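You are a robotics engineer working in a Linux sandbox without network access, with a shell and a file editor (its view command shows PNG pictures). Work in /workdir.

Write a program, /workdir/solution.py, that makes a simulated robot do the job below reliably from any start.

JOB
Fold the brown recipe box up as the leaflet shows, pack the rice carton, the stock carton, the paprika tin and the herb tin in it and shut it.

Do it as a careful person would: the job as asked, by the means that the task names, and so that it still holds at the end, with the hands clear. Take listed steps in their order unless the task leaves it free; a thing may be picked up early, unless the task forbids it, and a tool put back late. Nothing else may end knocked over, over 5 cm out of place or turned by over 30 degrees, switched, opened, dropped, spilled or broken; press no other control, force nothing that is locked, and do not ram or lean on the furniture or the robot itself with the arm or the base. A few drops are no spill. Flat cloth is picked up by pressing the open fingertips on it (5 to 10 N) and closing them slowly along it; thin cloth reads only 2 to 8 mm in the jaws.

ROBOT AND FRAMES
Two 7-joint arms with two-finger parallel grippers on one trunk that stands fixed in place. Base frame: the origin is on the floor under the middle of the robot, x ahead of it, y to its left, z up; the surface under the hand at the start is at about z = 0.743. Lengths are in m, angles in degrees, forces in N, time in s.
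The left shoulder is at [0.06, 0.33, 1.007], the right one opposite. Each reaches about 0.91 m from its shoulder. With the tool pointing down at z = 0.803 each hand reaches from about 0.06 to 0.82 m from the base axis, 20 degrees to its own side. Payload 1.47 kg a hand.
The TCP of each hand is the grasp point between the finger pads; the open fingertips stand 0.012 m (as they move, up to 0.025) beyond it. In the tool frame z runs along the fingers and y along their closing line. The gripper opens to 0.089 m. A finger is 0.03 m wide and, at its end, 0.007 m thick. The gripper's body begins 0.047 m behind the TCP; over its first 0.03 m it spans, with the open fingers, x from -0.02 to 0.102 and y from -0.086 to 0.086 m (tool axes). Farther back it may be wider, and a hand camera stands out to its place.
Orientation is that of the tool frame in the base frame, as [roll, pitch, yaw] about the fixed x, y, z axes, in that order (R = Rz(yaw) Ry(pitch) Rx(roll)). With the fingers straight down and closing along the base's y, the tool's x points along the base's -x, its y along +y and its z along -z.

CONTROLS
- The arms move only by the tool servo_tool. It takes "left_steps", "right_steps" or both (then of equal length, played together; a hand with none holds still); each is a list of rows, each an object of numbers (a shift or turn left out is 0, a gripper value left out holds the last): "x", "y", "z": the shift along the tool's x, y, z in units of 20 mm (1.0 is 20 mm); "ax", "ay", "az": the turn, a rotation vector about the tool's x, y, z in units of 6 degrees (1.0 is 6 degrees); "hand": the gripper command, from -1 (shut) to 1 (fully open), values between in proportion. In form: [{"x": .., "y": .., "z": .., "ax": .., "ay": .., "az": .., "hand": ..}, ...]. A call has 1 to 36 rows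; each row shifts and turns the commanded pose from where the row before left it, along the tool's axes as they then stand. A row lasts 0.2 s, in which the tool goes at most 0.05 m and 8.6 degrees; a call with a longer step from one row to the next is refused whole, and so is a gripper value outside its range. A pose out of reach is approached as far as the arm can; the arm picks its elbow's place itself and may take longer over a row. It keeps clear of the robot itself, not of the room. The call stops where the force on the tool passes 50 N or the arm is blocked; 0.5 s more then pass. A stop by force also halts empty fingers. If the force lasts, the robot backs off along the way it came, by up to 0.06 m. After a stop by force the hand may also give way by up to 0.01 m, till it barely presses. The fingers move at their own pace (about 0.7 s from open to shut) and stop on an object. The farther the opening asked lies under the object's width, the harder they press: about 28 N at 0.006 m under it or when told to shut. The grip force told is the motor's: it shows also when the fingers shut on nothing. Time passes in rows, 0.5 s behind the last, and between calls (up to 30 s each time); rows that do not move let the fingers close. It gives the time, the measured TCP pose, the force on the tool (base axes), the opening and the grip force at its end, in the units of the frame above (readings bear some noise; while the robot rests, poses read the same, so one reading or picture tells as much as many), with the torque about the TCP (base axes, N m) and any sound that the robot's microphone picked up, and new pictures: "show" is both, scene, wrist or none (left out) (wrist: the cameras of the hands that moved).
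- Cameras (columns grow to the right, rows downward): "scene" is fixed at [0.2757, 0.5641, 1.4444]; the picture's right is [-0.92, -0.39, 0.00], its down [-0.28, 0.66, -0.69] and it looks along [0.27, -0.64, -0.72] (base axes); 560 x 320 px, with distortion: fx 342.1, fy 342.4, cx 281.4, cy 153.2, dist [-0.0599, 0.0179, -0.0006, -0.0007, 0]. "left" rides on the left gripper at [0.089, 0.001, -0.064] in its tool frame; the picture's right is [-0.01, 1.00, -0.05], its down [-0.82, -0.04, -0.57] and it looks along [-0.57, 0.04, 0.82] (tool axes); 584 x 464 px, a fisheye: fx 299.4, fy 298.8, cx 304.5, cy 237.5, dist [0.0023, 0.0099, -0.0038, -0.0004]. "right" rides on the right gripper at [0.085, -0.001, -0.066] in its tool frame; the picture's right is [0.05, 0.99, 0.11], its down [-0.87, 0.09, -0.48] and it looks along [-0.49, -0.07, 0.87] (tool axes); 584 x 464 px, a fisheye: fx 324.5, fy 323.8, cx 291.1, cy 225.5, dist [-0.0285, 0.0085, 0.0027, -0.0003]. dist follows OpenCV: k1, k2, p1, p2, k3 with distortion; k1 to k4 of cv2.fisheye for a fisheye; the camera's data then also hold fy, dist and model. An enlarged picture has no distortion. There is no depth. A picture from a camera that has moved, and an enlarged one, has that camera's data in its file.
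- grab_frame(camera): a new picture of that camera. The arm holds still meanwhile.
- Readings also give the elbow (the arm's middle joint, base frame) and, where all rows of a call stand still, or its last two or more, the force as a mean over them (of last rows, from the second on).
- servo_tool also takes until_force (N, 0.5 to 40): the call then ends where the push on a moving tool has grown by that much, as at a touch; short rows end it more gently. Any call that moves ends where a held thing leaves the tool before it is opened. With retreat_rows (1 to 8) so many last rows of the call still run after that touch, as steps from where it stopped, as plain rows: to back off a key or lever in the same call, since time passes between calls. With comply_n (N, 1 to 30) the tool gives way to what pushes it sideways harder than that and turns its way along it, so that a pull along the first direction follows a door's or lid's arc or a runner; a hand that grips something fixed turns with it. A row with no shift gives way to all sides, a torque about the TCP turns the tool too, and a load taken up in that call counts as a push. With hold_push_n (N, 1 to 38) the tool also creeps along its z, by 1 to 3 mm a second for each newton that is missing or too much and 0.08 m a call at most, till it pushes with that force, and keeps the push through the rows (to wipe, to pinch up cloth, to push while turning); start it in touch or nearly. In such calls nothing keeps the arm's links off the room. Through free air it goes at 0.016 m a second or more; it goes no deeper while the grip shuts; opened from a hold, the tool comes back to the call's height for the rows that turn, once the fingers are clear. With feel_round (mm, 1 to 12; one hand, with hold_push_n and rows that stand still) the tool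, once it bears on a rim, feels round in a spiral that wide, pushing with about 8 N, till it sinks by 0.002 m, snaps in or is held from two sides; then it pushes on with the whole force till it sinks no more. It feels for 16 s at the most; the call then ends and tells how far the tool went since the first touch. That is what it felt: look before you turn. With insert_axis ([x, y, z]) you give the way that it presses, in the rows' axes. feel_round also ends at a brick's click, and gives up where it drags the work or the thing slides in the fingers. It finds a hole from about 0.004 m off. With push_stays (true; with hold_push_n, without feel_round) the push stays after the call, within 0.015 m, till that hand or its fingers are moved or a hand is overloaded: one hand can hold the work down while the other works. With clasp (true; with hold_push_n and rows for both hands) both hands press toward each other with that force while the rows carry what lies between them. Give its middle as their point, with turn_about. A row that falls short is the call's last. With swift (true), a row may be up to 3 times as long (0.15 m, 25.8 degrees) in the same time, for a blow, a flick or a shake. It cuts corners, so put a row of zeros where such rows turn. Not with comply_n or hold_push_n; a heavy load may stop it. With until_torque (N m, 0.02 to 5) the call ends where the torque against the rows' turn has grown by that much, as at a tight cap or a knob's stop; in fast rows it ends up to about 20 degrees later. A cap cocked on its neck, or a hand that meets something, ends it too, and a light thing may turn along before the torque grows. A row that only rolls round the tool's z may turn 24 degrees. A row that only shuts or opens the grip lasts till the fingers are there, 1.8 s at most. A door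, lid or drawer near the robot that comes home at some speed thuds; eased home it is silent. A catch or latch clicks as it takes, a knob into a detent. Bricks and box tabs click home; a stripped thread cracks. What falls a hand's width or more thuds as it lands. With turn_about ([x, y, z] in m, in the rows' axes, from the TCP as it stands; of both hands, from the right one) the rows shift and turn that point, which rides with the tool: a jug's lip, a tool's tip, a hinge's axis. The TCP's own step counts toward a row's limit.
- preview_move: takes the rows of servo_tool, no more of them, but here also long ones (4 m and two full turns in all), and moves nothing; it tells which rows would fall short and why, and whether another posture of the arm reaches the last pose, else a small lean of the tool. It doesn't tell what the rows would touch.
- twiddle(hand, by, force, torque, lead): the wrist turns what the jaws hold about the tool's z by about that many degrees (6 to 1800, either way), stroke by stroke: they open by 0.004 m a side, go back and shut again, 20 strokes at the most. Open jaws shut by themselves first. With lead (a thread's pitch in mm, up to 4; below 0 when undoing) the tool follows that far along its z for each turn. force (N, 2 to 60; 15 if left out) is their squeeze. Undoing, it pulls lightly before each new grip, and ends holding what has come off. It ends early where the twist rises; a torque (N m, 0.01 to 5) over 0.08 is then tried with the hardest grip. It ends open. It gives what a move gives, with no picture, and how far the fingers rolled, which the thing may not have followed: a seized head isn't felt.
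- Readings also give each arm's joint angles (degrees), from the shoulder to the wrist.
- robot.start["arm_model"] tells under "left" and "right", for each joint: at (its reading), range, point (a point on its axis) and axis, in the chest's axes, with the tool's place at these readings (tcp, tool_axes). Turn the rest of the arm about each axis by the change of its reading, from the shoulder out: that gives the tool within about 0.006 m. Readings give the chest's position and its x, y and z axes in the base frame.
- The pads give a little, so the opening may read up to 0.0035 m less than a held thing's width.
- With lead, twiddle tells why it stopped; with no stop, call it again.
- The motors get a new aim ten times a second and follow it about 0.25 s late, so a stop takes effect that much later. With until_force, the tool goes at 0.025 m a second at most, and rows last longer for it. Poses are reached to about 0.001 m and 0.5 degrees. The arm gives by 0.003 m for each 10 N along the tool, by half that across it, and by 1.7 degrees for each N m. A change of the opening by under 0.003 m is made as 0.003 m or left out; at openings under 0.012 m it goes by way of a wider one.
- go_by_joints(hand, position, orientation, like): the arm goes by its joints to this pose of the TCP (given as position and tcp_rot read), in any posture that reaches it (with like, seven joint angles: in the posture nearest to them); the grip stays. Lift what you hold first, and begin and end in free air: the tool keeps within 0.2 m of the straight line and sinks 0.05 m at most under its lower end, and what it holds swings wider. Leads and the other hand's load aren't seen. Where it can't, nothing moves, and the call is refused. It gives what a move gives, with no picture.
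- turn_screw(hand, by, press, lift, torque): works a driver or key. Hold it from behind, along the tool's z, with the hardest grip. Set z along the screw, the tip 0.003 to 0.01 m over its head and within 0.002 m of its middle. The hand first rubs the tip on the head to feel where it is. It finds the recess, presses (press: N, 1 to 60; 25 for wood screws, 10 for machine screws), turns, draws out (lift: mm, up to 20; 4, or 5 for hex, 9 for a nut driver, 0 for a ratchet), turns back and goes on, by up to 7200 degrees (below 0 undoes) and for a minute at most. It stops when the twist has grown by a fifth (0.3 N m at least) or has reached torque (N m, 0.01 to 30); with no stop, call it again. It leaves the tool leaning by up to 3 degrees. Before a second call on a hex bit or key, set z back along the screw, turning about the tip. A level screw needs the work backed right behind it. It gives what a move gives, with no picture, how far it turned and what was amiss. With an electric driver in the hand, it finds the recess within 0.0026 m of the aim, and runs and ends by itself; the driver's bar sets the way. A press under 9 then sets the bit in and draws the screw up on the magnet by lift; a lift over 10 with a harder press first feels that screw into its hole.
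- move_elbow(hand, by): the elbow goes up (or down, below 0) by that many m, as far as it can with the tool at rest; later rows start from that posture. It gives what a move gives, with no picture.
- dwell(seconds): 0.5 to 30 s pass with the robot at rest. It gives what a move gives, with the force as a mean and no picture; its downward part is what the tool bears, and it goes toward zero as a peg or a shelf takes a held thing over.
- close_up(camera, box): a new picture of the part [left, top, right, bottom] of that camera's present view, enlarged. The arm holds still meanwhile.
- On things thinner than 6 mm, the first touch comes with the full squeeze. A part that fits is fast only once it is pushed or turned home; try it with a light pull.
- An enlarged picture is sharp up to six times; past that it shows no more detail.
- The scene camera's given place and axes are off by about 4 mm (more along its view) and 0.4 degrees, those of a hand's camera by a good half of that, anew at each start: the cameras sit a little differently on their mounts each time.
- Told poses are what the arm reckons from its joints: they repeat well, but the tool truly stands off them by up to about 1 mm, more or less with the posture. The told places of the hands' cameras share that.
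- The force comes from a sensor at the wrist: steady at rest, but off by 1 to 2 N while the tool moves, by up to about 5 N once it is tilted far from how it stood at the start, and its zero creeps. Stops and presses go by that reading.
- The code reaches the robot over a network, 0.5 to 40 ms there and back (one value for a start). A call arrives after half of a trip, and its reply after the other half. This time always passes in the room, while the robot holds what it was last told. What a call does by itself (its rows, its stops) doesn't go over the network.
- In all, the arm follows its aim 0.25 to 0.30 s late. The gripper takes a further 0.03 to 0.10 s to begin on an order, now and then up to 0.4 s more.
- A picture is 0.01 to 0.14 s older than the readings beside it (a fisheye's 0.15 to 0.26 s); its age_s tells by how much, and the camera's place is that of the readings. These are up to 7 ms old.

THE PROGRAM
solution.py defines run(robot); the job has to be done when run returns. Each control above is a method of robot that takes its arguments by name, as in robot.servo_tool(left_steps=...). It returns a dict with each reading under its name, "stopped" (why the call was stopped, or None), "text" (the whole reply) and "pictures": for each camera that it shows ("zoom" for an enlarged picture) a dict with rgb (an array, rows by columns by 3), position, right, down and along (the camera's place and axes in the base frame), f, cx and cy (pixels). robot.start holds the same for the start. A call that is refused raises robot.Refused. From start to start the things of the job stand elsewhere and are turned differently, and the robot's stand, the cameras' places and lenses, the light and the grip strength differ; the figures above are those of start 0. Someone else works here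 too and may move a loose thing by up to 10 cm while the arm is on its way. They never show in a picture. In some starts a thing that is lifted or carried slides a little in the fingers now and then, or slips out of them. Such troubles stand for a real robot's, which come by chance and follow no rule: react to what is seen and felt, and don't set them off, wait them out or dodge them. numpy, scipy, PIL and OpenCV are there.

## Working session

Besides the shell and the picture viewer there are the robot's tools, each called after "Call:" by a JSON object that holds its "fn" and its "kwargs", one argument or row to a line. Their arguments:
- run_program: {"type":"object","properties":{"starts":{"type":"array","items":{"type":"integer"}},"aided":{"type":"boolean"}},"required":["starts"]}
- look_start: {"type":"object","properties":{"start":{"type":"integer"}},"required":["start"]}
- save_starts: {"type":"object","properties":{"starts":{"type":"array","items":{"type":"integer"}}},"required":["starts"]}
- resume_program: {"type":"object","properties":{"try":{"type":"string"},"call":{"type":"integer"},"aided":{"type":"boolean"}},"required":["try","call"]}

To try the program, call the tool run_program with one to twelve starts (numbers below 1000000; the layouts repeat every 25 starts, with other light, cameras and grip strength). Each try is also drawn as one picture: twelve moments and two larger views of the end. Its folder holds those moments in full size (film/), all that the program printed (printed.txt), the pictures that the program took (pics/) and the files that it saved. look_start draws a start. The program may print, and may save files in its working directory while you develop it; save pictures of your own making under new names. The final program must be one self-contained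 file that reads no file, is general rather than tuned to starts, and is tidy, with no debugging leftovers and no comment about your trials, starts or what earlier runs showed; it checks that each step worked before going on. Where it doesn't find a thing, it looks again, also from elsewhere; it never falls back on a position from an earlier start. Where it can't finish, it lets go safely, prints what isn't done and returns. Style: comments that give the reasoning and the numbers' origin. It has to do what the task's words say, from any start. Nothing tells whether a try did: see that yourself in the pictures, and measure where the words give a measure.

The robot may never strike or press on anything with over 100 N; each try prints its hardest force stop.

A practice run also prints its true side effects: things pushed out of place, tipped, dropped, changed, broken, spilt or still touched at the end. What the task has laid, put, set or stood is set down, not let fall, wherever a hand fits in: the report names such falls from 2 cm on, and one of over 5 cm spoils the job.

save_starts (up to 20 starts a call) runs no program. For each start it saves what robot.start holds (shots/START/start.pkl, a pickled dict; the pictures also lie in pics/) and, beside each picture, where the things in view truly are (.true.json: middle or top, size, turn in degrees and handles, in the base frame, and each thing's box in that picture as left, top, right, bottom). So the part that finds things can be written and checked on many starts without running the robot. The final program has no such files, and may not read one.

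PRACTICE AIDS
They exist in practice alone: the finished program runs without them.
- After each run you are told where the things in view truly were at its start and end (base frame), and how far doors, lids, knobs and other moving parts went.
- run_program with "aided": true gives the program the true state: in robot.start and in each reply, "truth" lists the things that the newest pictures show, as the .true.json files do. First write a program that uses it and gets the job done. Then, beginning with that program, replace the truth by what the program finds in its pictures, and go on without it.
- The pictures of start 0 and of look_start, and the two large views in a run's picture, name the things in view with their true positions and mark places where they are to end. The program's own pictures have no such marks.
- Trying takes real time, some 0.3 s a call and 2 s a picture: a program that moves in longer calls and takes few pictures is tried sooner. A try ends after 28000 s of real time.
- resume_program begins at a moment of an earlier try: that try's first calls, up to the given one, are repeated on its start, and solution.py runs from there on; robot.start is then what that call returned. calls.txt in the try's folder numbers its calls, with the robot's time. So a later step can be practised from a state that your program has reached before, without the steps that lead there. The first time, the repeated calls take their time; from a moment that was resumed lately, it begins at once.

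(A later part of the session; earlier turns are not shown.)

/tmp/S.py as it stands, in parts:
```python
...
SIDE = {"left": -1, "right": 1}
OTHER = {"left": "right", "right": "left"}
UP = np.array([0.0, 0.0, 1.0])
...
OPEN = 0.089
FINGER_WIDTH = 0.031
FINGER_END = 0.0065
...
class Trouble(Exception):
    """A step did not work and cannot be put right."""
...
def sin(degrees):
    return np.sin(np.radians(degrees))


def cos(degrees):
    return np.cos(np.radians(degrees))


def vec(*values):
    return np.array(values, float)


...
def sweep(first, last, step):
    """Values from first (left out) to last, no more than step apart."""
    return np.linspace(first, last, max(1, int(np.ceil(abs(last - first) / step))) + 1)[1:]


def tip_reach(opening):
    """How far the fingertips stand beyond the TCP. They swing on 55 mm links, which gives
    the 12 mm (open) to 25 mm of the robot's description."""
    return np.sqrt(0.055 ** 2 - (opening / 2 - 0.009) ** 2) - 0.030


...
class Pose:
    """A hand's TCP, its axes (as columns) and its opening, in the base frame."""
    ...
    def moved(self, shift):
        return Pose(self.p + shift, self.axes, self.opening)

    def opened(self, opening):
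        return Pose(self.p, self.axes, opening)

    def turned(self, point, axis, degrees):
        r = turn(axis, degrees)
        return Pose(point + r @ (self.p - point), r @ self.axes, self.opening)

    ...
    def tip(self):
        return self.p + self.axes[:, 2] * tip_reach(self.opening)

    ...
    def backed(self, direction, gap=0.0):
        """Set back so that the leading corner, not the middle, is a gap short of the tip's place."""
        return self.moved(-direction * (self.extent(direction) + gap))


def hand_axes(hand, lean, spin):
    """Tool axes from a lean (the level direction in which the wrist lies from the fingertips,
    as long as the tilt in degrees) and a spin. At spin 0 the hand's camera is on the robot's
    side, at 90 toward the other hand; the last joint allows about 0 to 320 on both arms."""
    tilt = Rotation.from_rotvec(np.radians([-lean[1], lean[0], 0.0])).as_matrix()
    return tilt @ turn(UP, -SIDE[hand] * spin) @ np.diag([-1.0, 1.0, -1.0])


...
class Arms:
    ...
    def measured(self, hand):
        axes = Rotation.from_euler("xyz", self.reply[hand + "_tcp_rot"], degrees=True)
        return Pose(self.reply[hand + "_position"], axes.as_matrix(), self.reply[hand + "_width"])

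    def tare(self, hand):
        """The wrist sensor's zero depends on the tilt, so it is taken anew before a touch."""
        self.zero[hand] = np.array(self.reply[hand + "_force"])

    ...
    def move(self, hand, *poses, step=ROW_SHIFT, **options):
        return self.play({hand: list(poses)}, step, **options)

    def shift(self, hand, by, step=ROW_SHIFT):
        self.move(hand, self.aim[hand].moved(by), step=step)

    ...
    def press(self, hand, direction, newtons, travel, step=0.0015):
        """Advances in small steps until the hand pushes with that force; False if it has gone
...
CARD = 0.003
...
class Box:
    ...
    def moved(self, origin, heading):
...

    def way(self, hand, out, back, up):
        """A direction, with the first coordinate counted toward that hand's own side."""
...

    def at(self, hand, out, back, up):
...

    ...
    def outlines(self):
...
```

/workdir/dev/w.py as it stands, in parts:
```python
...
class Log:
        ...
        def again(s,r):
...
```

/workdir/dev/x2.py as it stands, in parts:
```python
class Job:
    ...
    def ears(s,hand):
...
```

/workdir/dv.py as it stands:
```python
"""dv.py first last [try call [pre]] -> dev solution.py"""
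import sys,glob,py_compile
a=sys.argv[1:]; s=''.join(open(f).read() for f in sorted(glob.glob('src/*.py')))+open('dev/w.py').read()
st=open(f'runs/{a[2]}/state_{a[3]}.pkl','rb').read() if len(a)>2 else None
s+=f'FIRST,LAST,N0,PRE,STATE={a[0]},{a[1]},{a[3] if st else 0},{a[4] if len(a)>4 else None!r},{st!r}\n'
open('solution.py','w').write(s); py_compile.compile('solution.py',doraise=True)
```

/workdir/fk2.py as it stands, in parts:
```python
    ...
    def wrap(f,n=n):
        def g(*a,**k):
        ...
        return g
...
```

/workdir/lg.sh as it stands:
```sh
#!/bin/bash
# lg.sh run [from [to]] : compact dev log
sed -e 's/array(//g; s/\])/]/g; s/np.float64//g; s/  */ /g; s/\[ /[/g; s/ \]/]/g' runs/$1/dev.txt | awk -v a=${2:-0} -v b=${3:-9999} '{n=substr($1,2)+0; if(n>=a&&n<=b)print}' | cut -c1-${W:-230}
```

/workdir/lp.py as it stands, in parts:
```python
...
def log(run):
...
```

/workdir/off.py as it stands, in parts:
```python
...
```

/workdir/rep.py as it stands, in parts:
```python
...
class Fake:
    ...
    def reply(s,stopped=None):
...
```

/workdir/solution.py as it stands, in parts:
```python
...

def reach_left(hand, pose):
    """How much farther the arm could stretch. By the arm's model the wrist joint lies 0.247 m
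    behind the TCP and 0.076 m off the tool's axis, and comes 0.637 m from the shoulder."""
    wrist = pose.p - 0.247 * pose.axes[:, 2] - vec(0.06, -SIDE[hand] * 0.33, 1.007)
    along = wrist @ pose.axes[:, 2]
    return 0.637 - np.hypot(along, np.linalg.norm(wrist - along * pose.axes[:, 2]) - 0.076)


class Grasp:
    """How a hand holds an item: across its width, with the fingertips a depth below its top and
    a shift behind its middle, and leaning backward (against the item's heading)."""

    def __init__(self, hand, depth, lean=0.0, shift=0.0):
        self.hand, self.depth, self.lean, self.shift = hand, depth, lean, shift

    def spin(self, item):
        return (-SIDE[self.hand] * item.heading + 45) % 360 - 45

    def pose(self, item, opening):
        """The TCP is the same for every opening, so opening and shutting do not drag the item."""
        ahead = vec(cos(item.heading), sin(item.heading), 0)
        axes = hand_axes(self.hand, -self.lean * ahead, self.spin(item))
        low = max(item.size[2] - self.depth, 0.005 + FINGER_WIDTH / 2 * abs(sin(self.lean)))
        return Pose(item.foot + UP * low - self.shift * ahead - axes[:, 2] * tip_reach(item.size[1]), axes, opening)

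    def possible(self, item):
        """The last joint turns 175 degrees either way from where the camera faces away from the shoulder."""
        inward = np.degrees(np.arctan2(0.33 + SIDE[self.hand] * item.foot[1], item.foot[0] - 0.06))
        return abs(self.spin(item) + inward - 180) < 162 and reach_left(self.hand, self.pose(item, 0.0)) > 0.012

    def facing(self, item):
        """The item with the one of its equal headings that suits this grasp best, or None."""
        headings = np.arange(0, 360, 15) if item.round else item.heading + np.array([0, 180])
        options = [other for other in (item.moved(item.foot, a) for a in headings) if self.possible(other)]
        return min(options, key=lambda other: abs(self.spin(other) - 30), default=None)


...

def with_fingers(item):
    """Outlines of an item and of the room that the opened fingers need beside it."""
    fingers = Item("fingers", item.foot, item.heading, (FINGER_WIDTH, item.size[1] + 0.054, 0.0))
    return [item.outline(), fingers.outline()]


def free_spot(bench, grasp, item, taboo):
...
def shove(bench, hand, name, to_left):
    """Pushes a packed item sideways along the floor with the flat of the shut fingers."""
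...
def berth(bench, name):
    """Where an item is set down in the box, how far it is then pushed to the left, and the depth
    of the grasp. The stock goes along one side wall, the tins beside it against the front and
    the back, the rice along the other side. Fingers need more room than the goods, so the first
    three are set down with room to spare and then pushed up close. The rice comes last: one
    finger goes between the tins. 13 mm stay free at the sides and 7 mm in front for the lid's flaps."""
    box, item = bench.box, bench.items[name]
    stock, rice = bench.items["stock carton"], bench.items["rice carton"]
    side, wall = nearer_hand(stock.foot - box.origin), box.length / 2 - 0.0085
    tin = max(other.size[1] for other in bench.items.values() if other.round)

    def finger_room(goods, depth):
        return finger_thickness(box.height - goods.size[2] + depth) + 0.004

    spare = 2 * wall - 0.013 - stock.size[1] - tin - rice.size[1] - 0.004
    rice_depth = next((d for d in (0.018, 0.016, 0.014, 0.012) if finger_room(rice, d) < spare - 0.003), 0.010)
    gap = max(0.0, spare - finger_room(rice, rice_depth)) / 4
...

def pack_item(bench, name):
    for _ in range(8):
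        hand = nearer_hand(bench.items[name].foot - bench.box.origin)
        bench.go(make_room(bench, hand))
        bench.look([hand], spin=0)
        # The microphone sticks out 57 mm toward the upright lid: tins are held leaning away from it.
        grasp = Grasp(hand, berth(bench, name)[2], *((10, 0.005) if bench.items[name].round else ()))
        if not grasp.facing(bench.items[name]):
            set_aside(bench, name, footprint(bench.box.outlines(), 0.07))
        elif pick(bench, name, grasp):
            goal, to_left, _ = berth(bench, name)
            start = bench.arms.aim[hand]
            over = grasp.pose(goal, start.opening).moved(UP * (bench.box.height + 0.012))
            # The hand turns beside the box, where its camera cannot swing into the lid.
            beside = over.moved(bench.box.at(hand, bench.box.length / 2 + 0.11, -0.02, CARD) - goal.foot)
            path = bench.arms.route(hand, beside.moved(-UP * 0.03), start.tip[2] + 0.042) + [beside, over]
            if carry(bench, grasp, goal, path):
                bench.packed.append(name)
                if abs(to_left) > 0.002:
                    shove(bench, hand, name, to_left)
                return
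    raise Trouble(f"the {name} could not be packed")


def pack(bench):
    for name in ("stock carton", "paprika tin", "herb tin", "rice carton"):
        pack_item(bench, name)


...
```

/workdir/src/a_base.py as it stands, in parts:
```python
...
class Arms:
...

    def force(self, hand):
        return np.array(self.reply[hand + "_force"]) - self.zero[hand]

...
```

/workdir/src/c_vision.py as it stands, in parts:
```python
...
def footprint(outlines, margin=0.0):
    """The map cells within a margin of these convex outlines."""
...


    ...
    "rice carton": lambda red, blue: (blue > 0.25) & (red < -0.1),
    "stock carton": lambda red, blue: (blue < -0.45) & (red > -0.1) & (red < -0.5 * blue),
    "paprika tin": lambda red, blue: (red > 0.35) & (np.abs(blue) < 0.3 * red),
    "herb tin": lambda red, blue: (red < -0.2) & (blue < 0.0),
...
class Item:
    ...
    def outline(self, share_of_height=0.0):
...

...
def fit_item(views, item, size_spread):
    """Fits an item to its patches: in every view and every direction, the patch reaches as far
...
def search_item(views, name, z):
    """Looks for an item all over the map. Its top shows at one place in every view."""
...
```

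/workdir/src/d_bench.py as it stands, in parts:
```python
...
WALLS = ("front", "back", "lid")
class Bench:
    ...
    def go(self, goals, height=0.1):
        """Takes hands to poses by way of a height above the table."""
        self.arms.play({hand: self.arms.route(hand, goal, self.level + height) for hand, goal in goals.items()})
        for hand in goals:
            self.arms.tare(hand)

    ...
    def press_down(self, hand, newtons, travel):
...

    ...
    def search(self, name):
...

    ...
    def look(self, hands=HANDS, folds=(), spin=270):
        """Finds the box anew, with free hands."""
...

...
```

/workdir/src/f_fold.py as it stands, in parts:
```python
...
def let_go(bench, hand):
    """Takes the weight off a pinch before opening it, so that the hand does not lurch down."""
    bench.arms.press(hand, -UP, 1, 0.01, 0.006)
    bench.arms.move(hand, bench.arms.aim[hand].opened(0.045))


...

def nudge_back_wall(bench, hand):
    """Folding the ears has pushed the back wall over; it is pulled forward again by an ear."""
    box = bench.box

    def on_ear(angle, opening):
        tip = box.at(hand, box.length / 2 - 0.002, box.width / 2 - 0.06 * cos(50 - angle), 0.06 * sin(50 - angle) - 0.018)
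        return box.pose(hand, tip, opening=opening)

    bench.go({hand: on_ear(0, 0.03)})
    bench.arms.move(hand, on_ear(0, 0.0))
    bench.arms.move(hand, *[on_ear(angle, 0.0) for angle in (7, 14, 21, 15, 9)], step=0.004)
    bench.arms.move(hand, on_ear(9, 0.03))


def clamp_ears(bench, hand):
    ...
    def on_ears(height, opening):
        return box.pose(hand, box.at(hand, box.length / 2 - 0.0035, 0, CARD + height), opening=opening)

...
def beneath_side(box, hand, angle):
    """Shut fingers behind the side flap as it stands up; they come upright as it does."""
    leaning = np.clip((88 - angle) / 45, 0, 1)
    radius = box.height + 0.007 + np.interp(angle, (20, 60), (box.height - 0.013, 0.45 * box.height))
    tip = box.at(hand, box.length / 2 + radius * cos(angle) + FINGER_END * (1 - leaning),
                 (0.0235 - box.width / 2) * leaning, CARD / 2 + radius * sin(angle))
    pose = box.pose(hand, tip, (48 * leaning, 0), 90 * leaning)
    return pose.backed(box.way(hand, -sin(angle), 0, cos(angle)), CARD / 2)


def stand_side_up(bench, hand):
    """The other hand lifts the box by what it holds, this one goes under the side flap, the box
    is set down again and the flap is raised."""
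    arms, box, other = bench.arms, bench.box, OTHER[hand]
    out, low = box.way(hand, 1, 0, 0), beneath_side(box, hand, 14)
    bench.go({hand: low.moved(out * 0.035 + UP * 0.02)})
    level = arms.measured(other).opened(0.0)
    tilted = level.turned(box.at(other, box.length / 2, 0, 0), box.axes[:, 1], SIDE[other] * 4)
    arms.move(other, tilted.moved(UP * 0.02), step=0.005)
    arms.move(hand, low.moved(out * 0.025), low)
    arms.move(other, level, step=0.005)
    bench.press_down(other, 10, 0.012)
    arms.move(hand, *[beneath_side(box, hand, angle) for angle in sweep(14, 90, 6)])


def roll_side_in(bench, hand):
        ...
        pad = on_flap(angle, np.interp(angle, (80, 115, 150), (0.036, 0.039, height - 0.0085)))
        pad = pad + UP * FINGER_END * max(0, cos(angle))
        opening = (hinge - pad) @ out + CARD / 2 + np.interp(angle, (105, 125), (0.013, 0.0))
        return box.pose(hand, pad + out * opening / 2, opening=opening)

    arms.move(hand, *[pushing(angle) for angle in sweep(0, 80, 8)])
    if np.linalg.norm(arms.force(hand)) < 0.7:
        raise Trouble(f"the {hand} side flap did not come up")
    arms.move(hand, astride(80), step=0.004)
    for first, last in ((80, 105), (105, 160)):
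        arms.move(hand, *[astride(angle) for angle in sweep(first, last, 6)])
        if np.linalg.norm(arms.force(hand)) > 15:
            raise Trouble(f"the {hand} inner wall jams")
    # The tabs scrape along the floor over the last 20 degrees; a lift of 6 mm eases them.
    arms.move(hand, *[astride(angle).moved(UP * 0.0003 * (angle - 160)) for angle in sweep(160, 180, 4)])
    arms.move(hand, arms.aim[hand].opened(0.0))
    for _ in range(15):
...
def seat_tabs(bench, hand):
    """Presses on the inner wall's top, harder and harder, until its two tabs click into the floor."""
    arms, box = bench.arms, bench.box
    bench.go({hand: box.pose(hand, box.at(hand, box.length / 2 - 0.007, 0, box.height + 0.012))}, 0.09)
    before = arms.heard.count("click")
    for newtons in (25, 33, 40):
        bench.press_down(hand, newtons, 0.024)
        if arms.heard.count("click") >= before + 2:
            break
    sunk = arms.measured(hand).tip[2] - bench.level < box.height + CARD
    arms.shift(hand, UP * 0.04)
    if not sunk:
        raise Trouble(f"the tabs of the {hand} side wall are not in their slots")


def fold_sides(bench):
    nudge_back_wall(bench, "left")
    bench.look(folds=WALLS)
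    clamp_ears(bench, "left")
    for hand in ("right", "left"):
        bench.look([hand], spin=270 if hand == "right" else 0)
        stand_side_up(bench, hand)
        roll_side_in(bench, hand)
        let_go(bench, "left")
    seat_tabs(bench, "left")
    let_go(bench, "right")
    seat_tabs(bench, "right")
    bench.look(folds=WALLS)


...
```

View /workdir/v/a.png

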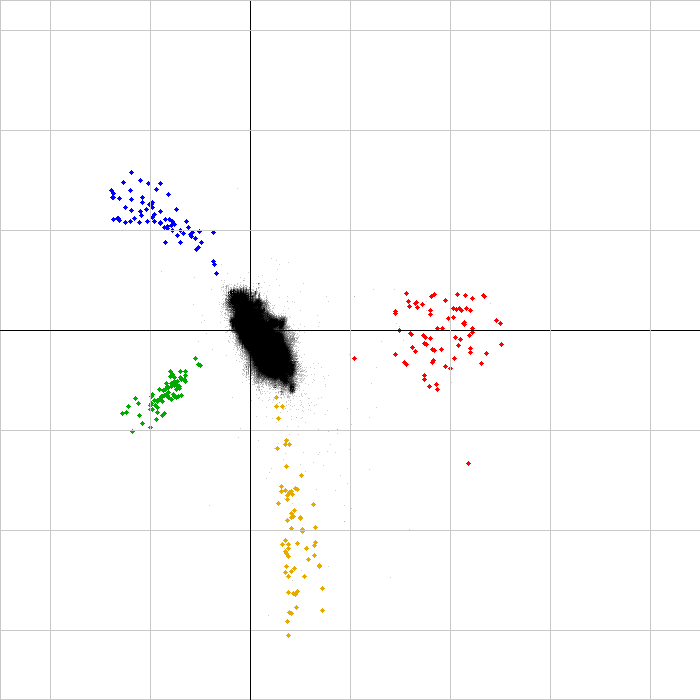

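```bash
cd /workdir && cat > ed.py <<'E'
def sub(f,*pairs):
    import glob
    p=glob.glob(f'/workdir/src/{f}*.py')[0]; s=open(p).read()
    for a,b in zip(pairs[::2],pairs[1::2]):
        if isinstance(a,tuple): i=s.index(a[0]); j=s.index(a[1],i+1) if a[1] else len(s); s=s[:i]+b+s[j:]
        else: assert s.count(a)==1,(s.count(a),a); s=s.replace(a,b)
    open(p,'w').write(s)
E
python - <<'E'
import os; os.chdir('/workdir')
from ed import sub
sub('c_','(blue < -0.45) & (red > -0.1)','(blue < -0.38) & (red > -0.1)','(red > 0.35) & (np.abs(blue) < 0.3 * red)','(red > 0.38) & (np.abs(blue) < 0.9 * red)')
sub('a_','''    def force(self, hand):''','''    def settle(self, hand):
        """For a hand in free air. Relative rows add up their errors, by some 2 mm in a long
        swing; that drift is taken out before the sensor is tared."""
        goal, found = self.aim[hand], self.measured(hand).p
        if np.linalg.norm(found - goal.p) > 0.0013 and np.linalg.norm(self.reply[hand + "_force"]) < 6:
            self.aim[hand] = goal.moved(found - goal.p)
            self.move(hand, goal)
        self.tare(hand)

    def force(self, hand):''')
sub('d_','''        for hand in goals:
            self.arms.tare(hand)''','''        for hand in goals:
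            self.arms.settle(hand)''')
sub('e_',('class Grasp:','def with_fingers'),'''def lid_room(box, pose):
    """Seen from above, the gap between the upright lid with its wings and the hand's camera,
    body and microphone, which are taken as discs of 30 mm radius along the tool's x."""
    if "back" not in box.folds:
        return np.inf
    across, back, _ = ((pose.p - 0.09 * pose.axes[:, 2] + np.outer((0.09, 0.03, -0.03), pose.axes[:, 0])
                        - box.origin) @ box.axes).T
    return np.hypot(np.maximum(np.abs(across) - box.length / 2 - 0.7 * box.height, 0), back - box.width / 2).min() - 0.03


def at_gate(box, hand, pose, z):
    """The pose moved to a place beside the lid, far enough out for the hand to turn there."""
    return pose.moved(box.at(hand, box.length / 2 + box.height + 0.115, box.width / 2, z - box.origin[2]) - pose.tip)


def around_lid(bench, hand, goal, z):
    """A route at a height: straight if that clears the lid, else by way of the gate."""
    route = bench.arms.route
    if min(lid_room(bench.box, pose) for pose in route(hand, goal, z)) > 0.015:
        return route(hand, goal, z)
    before, after = (at_gate(bench.box, hand, pose, z) for pose in (bench.arms.aim[hand], goal))
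    return route(hand, before, z) + route(hand, after, z, before) + route(hand, goal, z, after)


def travel(bench, hand, goal):
    bench.arms.move(hand, *around_lid(bench, hand, goal, bench.level + 0.09))
    bench.arms.settle(hand)


def waiting(bench, hand):
    """The pose in which a hand is clear of all that the other does with the goods."""
    return Pose((0.4, -SIDE[hand] * 0.33, bench.level + 0.22), hand_axes(hand, (0, 0), 30), 0.0)


def overlap(a, b):
    """The area (square m) that two convex outlines share."""
    return cv2.intersectConvexConvex(*(cv2.convexHull(np.float32(outline[:, :2])) for outline in (a, b)))[0]


class Grasp:
    """How a hand holds an item: across its width, with the fingertips a depth below its top and
    a shift behind its middle, and leaning backward (against the item's heading)."""

    def __init__(self, hand, depth, lean=0.0, shift=0.0):
        self.hand, self.depth, self.lean, self.shift = hand, depth, lean, shift

    def spin(self, item):
        return (-SIDE[self.hand] * item.heading + 45) % 360 - 45

    def pose(self, item, opening):
        """The TCP is the same for every opening, so opening and shutting do not drag the item."""
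        ahead = vec(cos(item.heading), sin(item.heading), 0)
        axes = hand_axes(self.hand, -self.lean * ahead, self.spin(item))
        low = max(item.size[2] - self.depth, 0.005 + FINGER_WIDTH / 2 * abs(sin(self.lean)))
        return Pose(item.foot + UP * low - self.shift * ahead - axes[:, 2] * tip_reach(item.size[1]), axes, opening)

    def possible(self, item):
        """The last joint turns 175 degrees either way from where the camera faces away from the shoulder."""
        inward = np.degrees(np.arctan2(0.33 + SIDE[self.hand] * item.foot[1], item.foot[0] - 0.06))
        return abs(self.spin(item) + inward - 180) < 162 and reach_left(self.hand, self.pose(item, 0.0)) > 0.012

    def facing(self, bench, item):
        """The item with the one of its equal headings that suits this grasp best, or None. Room
        for the fingers and room beside the lid count most, then little turning."""
        things = [other.outline() for other in bench.items.values() if other.name != item.name]
        things += bench.box.outlines()[:1]

        def cost(option):
            pose = self.pose(option, 0.0)
            way_in = at_gate(bench.box, self.hand, pose, pose.tip[2]).p - pose.p
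            room = min(lid_room(bench.box, pose.moved(share * way_in)) for share in (0, 0.25, 0.5, 0.75))
            crowded = sum(overlap(with_fingers(option)[1], thing) for thing in things)
            return 1e4 * np.sqrt(crowded) + 1e4 * max(0.0, 0.025 - room) + abs(self.spin(option) - 30)

        headings = np.arange(0, 360, 15) if item.round else item.heading + np.array([0, 180])
        return min(filter(self.possible, (item.moved(item.foot, a) for a in headings)), key=cost, default=None)


def nearer_hand(bench, item):
    return "right" if (item.foot - bench.box.origin * ("back" in bench.box.folds))[1] < 0 else "left"


def any_grasp(bench, item):
    """The most upright grasp that reaches the item; leaning toward the robot adds reach."""
    for lean in (0, 12, -12, 24, -24, 36, -36, 48, -48):
        grasp = Grasp(nearer_hand(bench, item), 0.02, lean)
        if grasp.facing(bench, item):
            return grasp
    raise Trouble(f"the {item.name} is out of reach")


def pick(bench, name, grasp):
    """Takes an item, after a last look from right above it. False if it has been moved or was
    not caught; bench.items then holds what is known of its place."""
    arms, hand, item = bench.arms, grasp.hand, grasp.facing(bench, bench.items[name])
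    wide = min(OPEN, item.size[1] + 0.028)
    travel(bench, hand, grasp.pose(item, wide).moved(UP * 0.07))
    views = bench.views([hand])
    seen = fit_item(views, item, 0.001) or search_item(views, name, bench.level)
    if not seen:
        travel(bench, hand, waiting(bench, hand))
    bench.items[name] = seen or bench.search(name)
    if not seen or np.linalg.norm(seen.foot - item.foot) > 0.02:
        return False
    item = seen.moved(seen.foot, item.heading + (0 if item.round else wrap(seen.heading - item.heading, 180)))
    if not grasp.possible(item):
        return False
    around = grasp.pose(item, wide)
    arms.move(hand, around.moved(UP * 0.045), around.moved(UP * (grasp.depth + 0.008)), step=0.012)
    if not arms.move(hand, around, until_force=6):
        # 5 mm under the width is a firm hold short of the full squeeze.
        arms.move(hand, around.opened(item.size[1] - 0.005))
        if holding(arms, hand):
            bench.items[name] = item
            return True
        arms.move(hand, around)
    arms.shift(hand, UP * 0.06)
    return False


def holding(arms, hand):
    return arms.reply[hand + "_grasp_force"] > 5 and arms.measured(hand).opening > arms.aim[hand].opening + 0.0008


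def carry(bench, grasp, goal, path):
    """Carries the held item along a path, lowers it until it bears on its support and lets go.
    False if it slipped out, or if something is in the way and it was put back."""
    arms, hand, item = bench.arms, grasp.hand, bench.items[goal.name]
    taken, shut = arms.aim[hand], arms.aim[hand].opening
    arms.carrying = True
    try:
        arms.move(hand, *path, step=0.025)
        arms.settle(hand)
    except Trouble:
        if holding(arms, hand):
            raise
    arrived = False
    if holding(arms, hand):
        down = grasp.pose(goal, shut)
        arms.move(hand, down.moved(-UP * 0.004), until_force=3)
        arrived = holding(arms, hand) and arms.measured(hand).p[2] < down.p[2] + 0.016
        if holding(arms, hand) and not arrived:
            arms.move(hand, *path[::-1], step=0.025)
            arms.move(hand, taken.moved(-UP * 0.004), until_force=3)
    arms.carrying = False
    arms.move(hand, arms.aim[hand].opened(item.size[1] + 0.005))
    arms.shift(hand, UP * 0.03, step=0.008)
    bench.items[goal.name] = goal if arrived else item
    return arrived


def set_aside(bench, name, taboo):
    """Moves an item to the nearest spot that is clear of the taboo cells and that an upright
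    hand reaches with ease. It is carried low, so that a slip would do no harm."""
    for _ in range(6):
        item = bench.items[name]
        grasp = any_grasp(bench, item)
        goal = free_spot(bench, grasp, item, taboo)
        travel(bench, OTHER[grasp.hand], waiting(bench, OTHER[grasp.hand]))
        if pick(bench, name, grasp):
            start = bench.arms.aim[grasp.hand]
            end = grasp.pose(goal, start.opening).moved(UP * 0.02)
            if carry(bench, grasp, goal, around_lid(bench, grasp.hand, end, start.tip[2] + LIFT)):
                return
    raise Trouble(f"the {name} could not be moved aside")


''',('def pack_item','def pack(bench)'),'''def pack_item(bench, name):
    for _ in range(8):
        hand = nearer_hand(bench, bench.items[name])
        travel(bench, OTHER[hand], waiting(bench, OTHER[hand]))
        # The microphone sticks out 57 mm toward the upright lid: tins are held leaning away from it.
        grasp = Grasp(hand, berth(bench, name)[2], *((10, 0.005) if bench.items[name].round else ()))
        if not grasp.facing(bench, bench.items[name]):
            set_aside(bench, name, footprint(bench.box.outlines(), 0.07))
        elif pick(bench, name, grasp):
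            goal, to_left, _ = berth(bench, name)
            start = bench.arms.aim[hand]
            over = grasp.pose(goal, start.opening).moved(UP * (bench.box.height + 0.012))
            beside = over.moved(bench.box.at(hand, bench.box.length / 2 + 0.07, -0.025, CARD) - goal.foot)
            low = start.tip[2] + LIFT
            path = around_lid(bench, hand, beside.moved(UP * (low - beside.tip[2])), low) + [beside, over]
            if carry(bench, grasp, goal, path):
                bench.packed.append(name)
                if abs(to_left) > 0.002:
                    shove(bench, hand, name, to_left)
                bench.look([hand], spin=0)
                return
    raise Trouble(f"the {name} could not be packed")


''','nearer_hand(stock.foot - box.origin)','nearer_hand(bench, stock)',
'''def reach_left(''','''# Goods are carried just high enough to pass over the others, which are about 30 mm high.
LIFT = 0.042


def reach_left(''')
sub('f_','''        return box.pose(hand, tip, opening=opening)

    bench.go({hand: on_ear(0, 0.03)})''','''        return box.pose(hand, tip, OFF_LID, opening=opening)

    bench.go({hand: on_ear(0, 0.03)})''',
'''        return box.pose(hand, box.at(hand, box.length / 2 - 0.0035, 0, CARD + height), opening=opening)''',
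'''        return box.pose(hand, box.at(hand, box.length / 2 - 0.0035, 0, CARD + height), OFF_LID, 0, opening).backed(-UP)''',
'''def nudge_back_wall''','''# The microphone sticks out 57 mm behind the fingers. To keep it off the lid and its wings, a
# hand leans forward by this much, or works this far in front of the back wall.
OFF_LID = (0, -8)
BEFORE_LID = 0.088


def nudge_back_wall''',
'(0.0235 - box.width / 2) * leaning,','(0.0235 - box.width / 2) * leaning + (box.width / 2 - BEFORE_LID) * (1 - leaning),\n                ',
('def stand_side_up','    arms.move(hand, astride(80)'),'''def on_inner_wall(box, hand, angle, distance):
    """A point of the inner wall's back as it rolls over; the 7 mm top strip takes most of the
    first 90 degrees."""
    out, top = box.way(hand, 1, 0, 0), min(0.85 * angle, 90)
    return (box.at(hand, box.length / 2, box.width / 2 - BEFORE_LID, CARD / 2 + box.height)
            + 0.007 * (UP * cos(top) - out * sin(top)) + distance * (UP * cos(angle) - out * sin(angle))
            + CARD / 2 * (out * cos(angle) + UP * sin(angle)))


def stand_side_up(bench, hand):
    """The other hand lifts the box by what it holds, this one goes under the side flap, and the
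    box is set down again. Shut fingers raise the flap and bend it over the ears. False if the
    box slid in the fingers or the flap was missed."""
    arms, box, other = bench.arms, bench.box, OTHER[hand]
    out, low, upright_zero = box.way(hand, 1, 0, 0), beneath_side(box, hand, 14), arms.zero[hand]
    bench.go({hand: low.moved(out * 0.035 + UP * 0.02)})
    level = arms.measured(other).opened(0.0)
    tilted = level.turned(box.at(other, box.length / 2, 0, 0), box.axes[:, 1], SIDE[other] * 4)
    arms.move(other, tilted.moved(UP * 0.02), step=0.005)
    arms.move(hand, low.moved(out * 0.025), low)
    arms.move(other, level, until_force=4)
    if arms.measured(other).p[2] > level.p[2] + 0.004 or arms.measured(other).opening < 0.0015:
        arms.shift(hand, out * 0.035)
        return False
    bench.press_down(other, 10, 0.012)
    arms.zero[hand] = upright_zero
    arms.move(hand, *[beneath_side(box, hand, angle) for angle in sweep(14, 90, 6)],
              *[box.pose(hand, on_inner_wall(box, hand, angle, np.interp(angle, (40, 80), (0.47 * box.height, 0.042)))
                         + out * FINGER_END * np.interp(angle, (20, 45), (2, 1))) for angle in sweep(0, 80, 8)])
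    # The bent flap pushes back with about 2 N.
    return np.linalg.norm(arms.force(hand)) > 0.9


def roll_side_in(bench, hand):
    """The fingers open astride the wall: the inner pad swings the inner wall down, and the outer
    one closes in once it is below the wall's top."""
    arms, box = bench.arms, bench.box
    out, hinge = box.way(hand, 1, 0, 0), box.at(hand, box.length / 2, 0, 0)

    def astride(angle):
        pad = on_inner_wall(box, hand, angle, np.interp(angle, (80, 115, 150), (0.036, 0.039, box.height - 0.0085)))
        pad = pad + UP * FINGER_END * max(0, cos(angle))
        opening = (hinge - pad) @ out + CARD / 2 + np.interp(angle, (105, 125), (0.013, 0.0))
        return box.pose(hand, pad + out * opening / 2, opening=opening)

''',
'box.length / 2 - 0.007, 0, box.height + 0.012))}, 0.09)','box.length / 2 - 0.007, box.width / 2 - BEFORE_LID + 0.008,\n                                          box.height + 0.012))}, 0.09)',
('def fold_sides','    seat_tabs(bench, "left")'),'''def hold_side_wall(bench, hand):
    box = bench.box
    pinch = box.pose(hand, box.at(hand, box.length / 2 - 0.0035, box.width / 2 - BEFORE_LID, 0.025))
    bench.go({hand: pinch.opened(0.04)})
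    bench.arms.move(hand, pinch)
    bench.press_down(hand, 8, 0.012)


def fold_sides(bench):
    """For the right wall the box is held by its left ears, for the left wall by the right wall."""
    nudge_back_wall(bench, "left")
    for hand, hold in (("right", clamp_ears), ("left", hold_side_wall)):
        for attempt in range(5):
            if attempt or hand == "right":
                bench.look(folds=WALLS)
                hold(bench, OTHER[hand])
            bench.look([hand], spin=270 if hand == "right" or attempt else 0)
            if stand_side_up(bench, hand):
                break
            let_go(bench, OTHER[hand])
        else:
            raise Trouble(f"the {hand} side flap does not come up")
        roll_side_in(bench, hand)
        let_go(bench, "left")
''',
'''    bench.arms.press(hand, -UP, 1, 0.01, 0.006)
    bench.arms.move(hand, bench.arms.aim[hand].opened(0.045))''','''    arms = bench.arms
    arms.shift(hand, UP * np.clip(arms.measured(hand).p[2] - arms.aim[hand].p[2], 0, 0.008))
    arms.move(hand, arms.aim[hand].opened(0.045))''')
E
(python fk2.py .30 .04 6 196 134 67 5 7 | cut -c1-330 > /tmp/o1 &  python fk2.py .425 -.04 -6 226 146 57 5 7 | cut -c1-330 > /tmp/o2; wait); cat /tmp/o1 /tmp/o2
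```

```text
[pack_item] t=35 [478.9  39.8] 6.0 tilt0 front=85 back=85 lo=90 lt=90 li=90 lfe=89 lbe=89 ro=90 rt=90 ri=90 rfe=89 rbe=89
    touch R.pad/sc:48.0 | near right/J.7:7 R.link/rt:5 R.link/ri:5
[pack_item] t=77 [479.3  39.6] 5.7 tilt0 front=85 back=85 lo=90 lt=90 li=90 lfe=89 lbe=89 ro=90 rt=90 ri=90 rfe=89 rbe=89
    touch L.pad/rc:7.0 L.pad/pt:49.7 | near left/J.7:1
[pack_item] t=103 [479.6  39.5] 5.5 tilt0 front=85 back=85 lo=90 lt=90 li=90 lfe=89 lbe=89 ro=90 rt=90 ri=90 rfe=89 rbe=89
    touch R.pad/ht:48.0 | near right/J.7:12
[pack_item] t=133 [480.1  39.3] 5.3 tilt0 front=85 back=85 lo=90 lt=90 li=90 lfe=89 lbe=89 ro=90 rt=90 ri=90 rfe=89 rbe=89
    touch L.pad/rc:48.0 | near left/J.7:-4 L.link/lt:1 L.link/li:1
[fold_wing] t=165 [476.4  38.8] 5.7 tilt0 front=85 back=85 lo=90 lt=90 li=90 lfe=89 lbe=89 ro=90 rt=90 ri=90 rw=85 rfe=89 rbe=89
    touch L.pad/tuck:59.1 R.pad/rw:4.1 R.pad/lid:3.7 | near L.link/tuck:2 R.link/rw:2 R.link/lid:2
[fold_wing] t=195 [476.1  38.3] 5.9 tilt0 front=85 back=85 lo=90 lt=90 li=90 lw=85 lfe=89 lbe=89 ro=90 rt=90 ri=90 rw=85 rfe=89 rbe=89
    touch R.pad/tuck:51.9 L.pad/lw:5.0 L.pad/lid:4.5 | near R.link/tuck:2 L.link/lw:2 L.link/lid:2
[shut_lid] t=215 [472.6  38.9] 7.3 tilt0 front=85 back=91 lid=29 tuck=39 lo=90 lt=90 li=90 lw=85 lfe=89 lbe=89 ro=90 rt=90 ri=90 rw=86 rfe=89 rbe=89
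    touch R.pad/rt:10.3 L.pad/tuck:4.8 | near 
Traceback (most recent call last):
  File "/workdir/fk2.py", line 28, in <module>
    for _,f in S.STEPS[first:last+1]: getattr(S,f.__name__)(b)
                                      ~~~~~~~~~~~~~~~~~~~~~^^^
  File "/workdir/fk2.py", line 21, in g
    try: return f(*a,**k)
                ~^^^^^^^^
  File "/tmp/S.py", line 1577, in shut_lid
    raise Trouble("a wing of the lid has landed on a side wall")
S.Trouble: a wing of the lid has landed on a side wall

[array([-41.,   8.,   3.]), array([57.,  9.,  3.]), array([12., 40.,  3.]), array([ 12., -25.,   3.])]
[pack_item] t=35 [516.  -39.9] -6.0 tilt0 front=85 back=85 lo=90 lt=90 li=90 lfe=89 lbe=89 ro=90 rt=90 ri=90 rfe=89 rbe=89
    touch R.pad/sc:48.0 | near right/J.7:1 R.link/ri:4
[pack_item] t=76 [516.3 -40.1] -6.2 tilt0 front=85 back=85 lo=90 lt=90 li=90 lfe=89 lbe=89 ro=90 rt=90 ri=90 rfe=89 rbe=89
    touch L.pad/rc:6.9 L.pad/pt:50.3 | near left/J.7:-5
[pack_item] t=103 [516.5 -40.3] -6.3 tilt0 front=85 back=85 lo=90 lt=90 li=90 lfe=89 lbe=89 ro=90 rt=90 ri=90 rfe=89 rbe=89
    touch R.pad/ht:48.0 | near right/J.7:4
[pack_item] t=129 [516.8 -40.4] -6.5 tilt0 front=85 back=85 lo=90 lt=90 li=90 lfe=89 lbe=89 ro=90 rt=90 ri=90 rfe=89 rbe=89
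    touch L.pad/rc:48.0 | near left/J.7:4
[fold_wing] t=161 [514.6 -40.1] -6.1 tilt0 front=85 back=85 lo=90 lt=90 li=90 lfe=89 lbe=89 ro=90 rt=90 ri=90 rw=84 rfe=89 rbe=89
    touch L.pad/tuck:71.2 R.pad/rw:5.7 R.pad/lid:10.0 | near L.link/tuck:2
[fold_wing] t=190 [513.6 -40.4] -6.0 tilt0 front=85 back=85 lo=90 lt=90 li=90 lw=85 lfe=89 lbe=89 ro=90 rt=90 ri=90 rw=84 rfe=89 rbe=89
    touch R.pad/tuck:53.1 L.pad/lw:5.1 L.pad/lid:3.0 | near R.link/tuck:2
[shut_lid] t=261 [519.2 -40.4] -5.9 tilt0 front=85 back=86 lid=95 tuck=84 lo=90 lt=90 li=90 lw=88 lfe=89 lbe=89 ro=90 rt=90 ri=90 rw=88 rfe=89 rbe=89
    touch R.pad/rt:10.4 L.pad/tuck:8.2 R.pad/lid:14.9 | near left/REACH:-23 left/J.2:-13 left/J.4:-75 left/J.rate:1 L.link/tuck:4
[array([-49.,  11.,   3.]), array([65., 11.,  3.]), array([11., 47.,  3.]), array([ 12., -29.,   3.])]
```

```bash
cd /workdir && cat > jj.py <<'E'
import lp,sys,numpy as np,glob
np.set_printoptions(precision=0)
for run in sorted(glob.glob(f'runs/{sys.argv[1]}_*')):
    L=[x for x in lp.log(run[5:]) if 'left_joint angles' in x[3]]; N=[x[0] for x in L]; s=run[5:]
    for h in('left','right'):
        J=np.array([x[3][h+'_joint angles'] for x in L])[2:]; F=np.linalg.norm([x[3][h+'_force'] for x in L],axis=1)
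        s+=f' |{h[0]} '+' '.join(f'J{j+1} {J[:,j].min():.0f}@{N[J[:,j].argmin()+2]}..{J[:,j].max():.0f}@{N[J[:,j].argmax()+2]}' for j in(2,6))+f' F{F.max():.0f}@{N[F.argmax()]}'
    print(s)
E
python jj.py 046; python - <<'E'
import os; os.chdir('/workdir')
import lp
L=lp.log('046_start0')
for a,b in zip(L,L[1:]):
    if b[1]=='grab_frame' and a[1]!='grab_frame' and a[0]>60: print(a[0],[round(x) for x in a[3]['left_joint angles']],[round(x) for x in a[3]['right_joint angles']])
E
```

```text
046_start0 |l J3 -23@15..36@83 J7 -156@27..143@114 F33@104 |r J3 -124@193..54@100 J7 -162@131..145@99 F22@238
046_start12 |l J3 -151@69..3@3 J7 -163@83..112@63 F1@23 |r J3 -140@52..4@3 J7 -152@66..110@77 F1@69
046_start16 |l J3 -148@138..4@3 J7 -157@143..133@232 F35@92 |r J3 -117@114..4@3 J7 -143@30..141@88 F37@77
046_start21 |l J3 -123@159..8@125 J7 -172@21..132@125 F28@114 |r J3 -133@76..4@3 J7 -169@56..149@122 F33@100
046_start24 |l J3 -116@135..3@3 J7 -161@162..132@95 F29@84 |r J3 -112@163..13@61 J7 -158@112..137@80 F30@69
046_start8 |l J3 -38@129..17@62 J7 -167@162..124@94 F35@68 |r J3 -143@161..4@3 J7 -167@42..105@99 F39@236
67 [6, -17, 26, 130, 8, 66, -132] [41, -25, -16, 137, -7, 67, -130]
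77 [8, -17, 25, 130, 8, 66, -132] [41, -24, -16, 137, -7, 67, -130]
96 [19, -19, 22, 140, 8, 58, 121] [16, -31, 16, 149, 10, 61, 120]
111 [20, -20, 20, 141, 8, 58, 122] [12, -31, 20, 149, 12, 62, 117]
120 [20, 18, 22, 125, -12, 38, 137] [7, -20, 20, 140, 8, 59, 116]
136 [14, -8, 21, 130, 4, 58, 119] [20, -19, 8, 140, 3, 58, 120]
144 [14, -9, 21, 131, 4, 58, 119] [22, 9, 13, 137, -3, 34, 132]
164 [22, -8, 14, 130, 2, 57, 120] [21, -18, 7, 140, 2, 58, 121]
173 [20, -8, 16, 130, 2, 58, 120] [21, -19, 6, 141, 2, 58, 121]
180 [18, 25, 15, 120, -11, 36, -142] [21, -18, 6, 140, 2, 58, 119]
203 [12, 0, 19, 122, 0, 58, -153] [146, -28, -122, 130, -38, 40, -126]
241 [24, -9, 13, 131, 2, 57, 122] [122, 65, -116, 136, 55, 88, 74]
```

```bash
cd /workdir && grep -n "def go_by_joints" -A8 rep.py | cut -c1-260; grep -n "joint angles" rep.py | cut -c1-200; grep -n "def reply" -A10 rep.py | cut -c1-260; cat kin.py | cut -c1-200
```

```text
135:    def go_by_joints(s,hand,position,orientation,like):
136-        a=s.arm[hand]; q0=a.q.copy(); a.q=np.radians(like); R=Rot.from_euler('xyz',orientation,degrees=True).as_matrix(); q1=a.go(np.array(position),R,n=10).copy(); i=list(s.w).index(hand)
137-        for t in np.linspace(0,1,150):
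138-            p,X,_,_=a.fk(q0+t*(q1-q0)); s.d.mocap_pos[i]=p; s.d.mocap_quat[i]=Rot.from_matrix(X).as_quat(scalar_first=True); s.tick()
139-        s.cmd[hand]=np.array(position),R
140-        for k in range(25): s.tick()
141-        return s.reply()
142-    def truth(s):
143-        b=s.d.body('floor'); R=b.xmat.reshape(3,3)
112:            r[h+'_joint angles']=np.degrees(s.arm[h].q); r[h+'_force']=F[h]+s.rng.normal(0,.1,3); r[h+'_width']=max(0,2*s.d.qpos[s.fq[h]]); r[h+'_grasp_force']=25*(r[h+'_width']>s.w[h]+.001)
107:    def reply(s,stopped=None):
108-        r={'stopped':stopped,'text':'','time_s':s.d.time}; F=s.forces()
109-        if s.sound: r['heard']=s.sound; s.sound=''
110-        for h in s.w:
111-            b=s.d.body(h); r[h+'_position']=b.xpos.copy(); r[h+'_tcp_rot']=Rot.from_matrix(b.xmat.reshape(3,3)).as_euler('xyz',degrees=True)
112-            r[h+'_joint angles']=np.degrees(s.arm[h].q); r[h+'_force']=F[h]+s.rng.normal(0,.1,3); r[h+'_width']=max(0,2*s.d.qpos[s.fq[h]]); r[h+'_grasp_force']=25*(r[h+'_width']>s.w[h]+.001)
113-        return r
114-    def servo_tool(s,left_steps,right_steps,until_force=None,show=None):
115-        s.calls+=1; F0=s.forces()
116-        for rows in zip(left_steps,right_steps):
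117-            leg=[]
import numpy as np,pickle,tr
from scipy.spatial.transform import Rotation as Rot
MODEL=tr.start(24)['arm_model']
def rv(a,t):
    K=np.array([[0,-a[2],a[1]],[a[2],0,-a[0]],[-a[1],a[0],0]]); return np.eye(3)+np.sin(t)*K+(1-np.cos(t))*K@K
class Arm:
    def __init__(s,h,q=None):
        m=MODEL[h]; s.q0=np.radians(m['at']); s.P=np.array(m['point'])+[0,0,1.007]; s.A=np.array(m['axis']); s.A/=np.linalg.norm(s.A,axis=1)[:,None]
        s.t=np.array(m['tcp'])+[0,0,1.007]; s.R=Rot.from_matrix(np.array(m['tool_axes']).T).as_matrix(); s.lim=np.radians(m['range']); s.q=s.q0.copy() if q is None else np.radians(q)
    def fk(s,q):
        R=np.eye(3); t=np.zeros(3); P=[];A=[]
        for p,a,d in zip(s.P,s.A,q-s.q0):
            P.append(R@p+t); A.append(R@a); r=rv(a,d); t=t+R@(p-r@p); R=R@r
        return R@s.t+t,R@s.R,np.array(P),np.array(A)
    def go(s,p,R,w=np.ones(7),n=4):
        p0,R0,_,_=s.fk(s.q); d=Rot.from_matrix(R@R0.T).as_rotvec()
        for k in list(range(1,n+1))+[n]:
            pt=p0+(p-p0)*k/n; Rt=Rot.from_rotvec(d*k/n).as_matrix()@R0
            x,X,P,A=s.fk(s.q); J=np.vstack([np.cross(A,x-P).T,A.T*.2]); e=np.r_[pt-x,Rot.from_matrix(Rt@X.T).as_rotvec()*.2]
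            s.q=s.q+w*(J.T@np.linalg.solve((J*w)@J.T+1e-6*np.eye(6),e))
        return s.q
def log(run):
    L=[]
    with open(f'/workdir/runs/{run}/log.pkl','rb') as f:
        try:
            while 1: L.append(pickle.load(f))
        except EOFError: return L
if __name__=='__main__':
    np.set_printoptions(precision=0,suppress=True,linewidth=200)
    L=log('021_start24')
    for (n0,_,_,r0),(n,k,kw,r) in list(zip(L,L[1:]))[1:13]:
        a=Arm('left',r0['left_joint angles']); p,R,_,_=a.fk(a.q)
        for w in kw['left_steps']:
            p=p+R@[w['x'],w['y'],w['z']]*.02; R=R@Rot.from_rotvec(np.radians([w['ax'],w['ay'],w['az']])*6).as_matrix(); a.go(p,R)
        print(n,np.array(r['left_joint angles']),np.degrees(a.q)-r['left_joint angles'])
```

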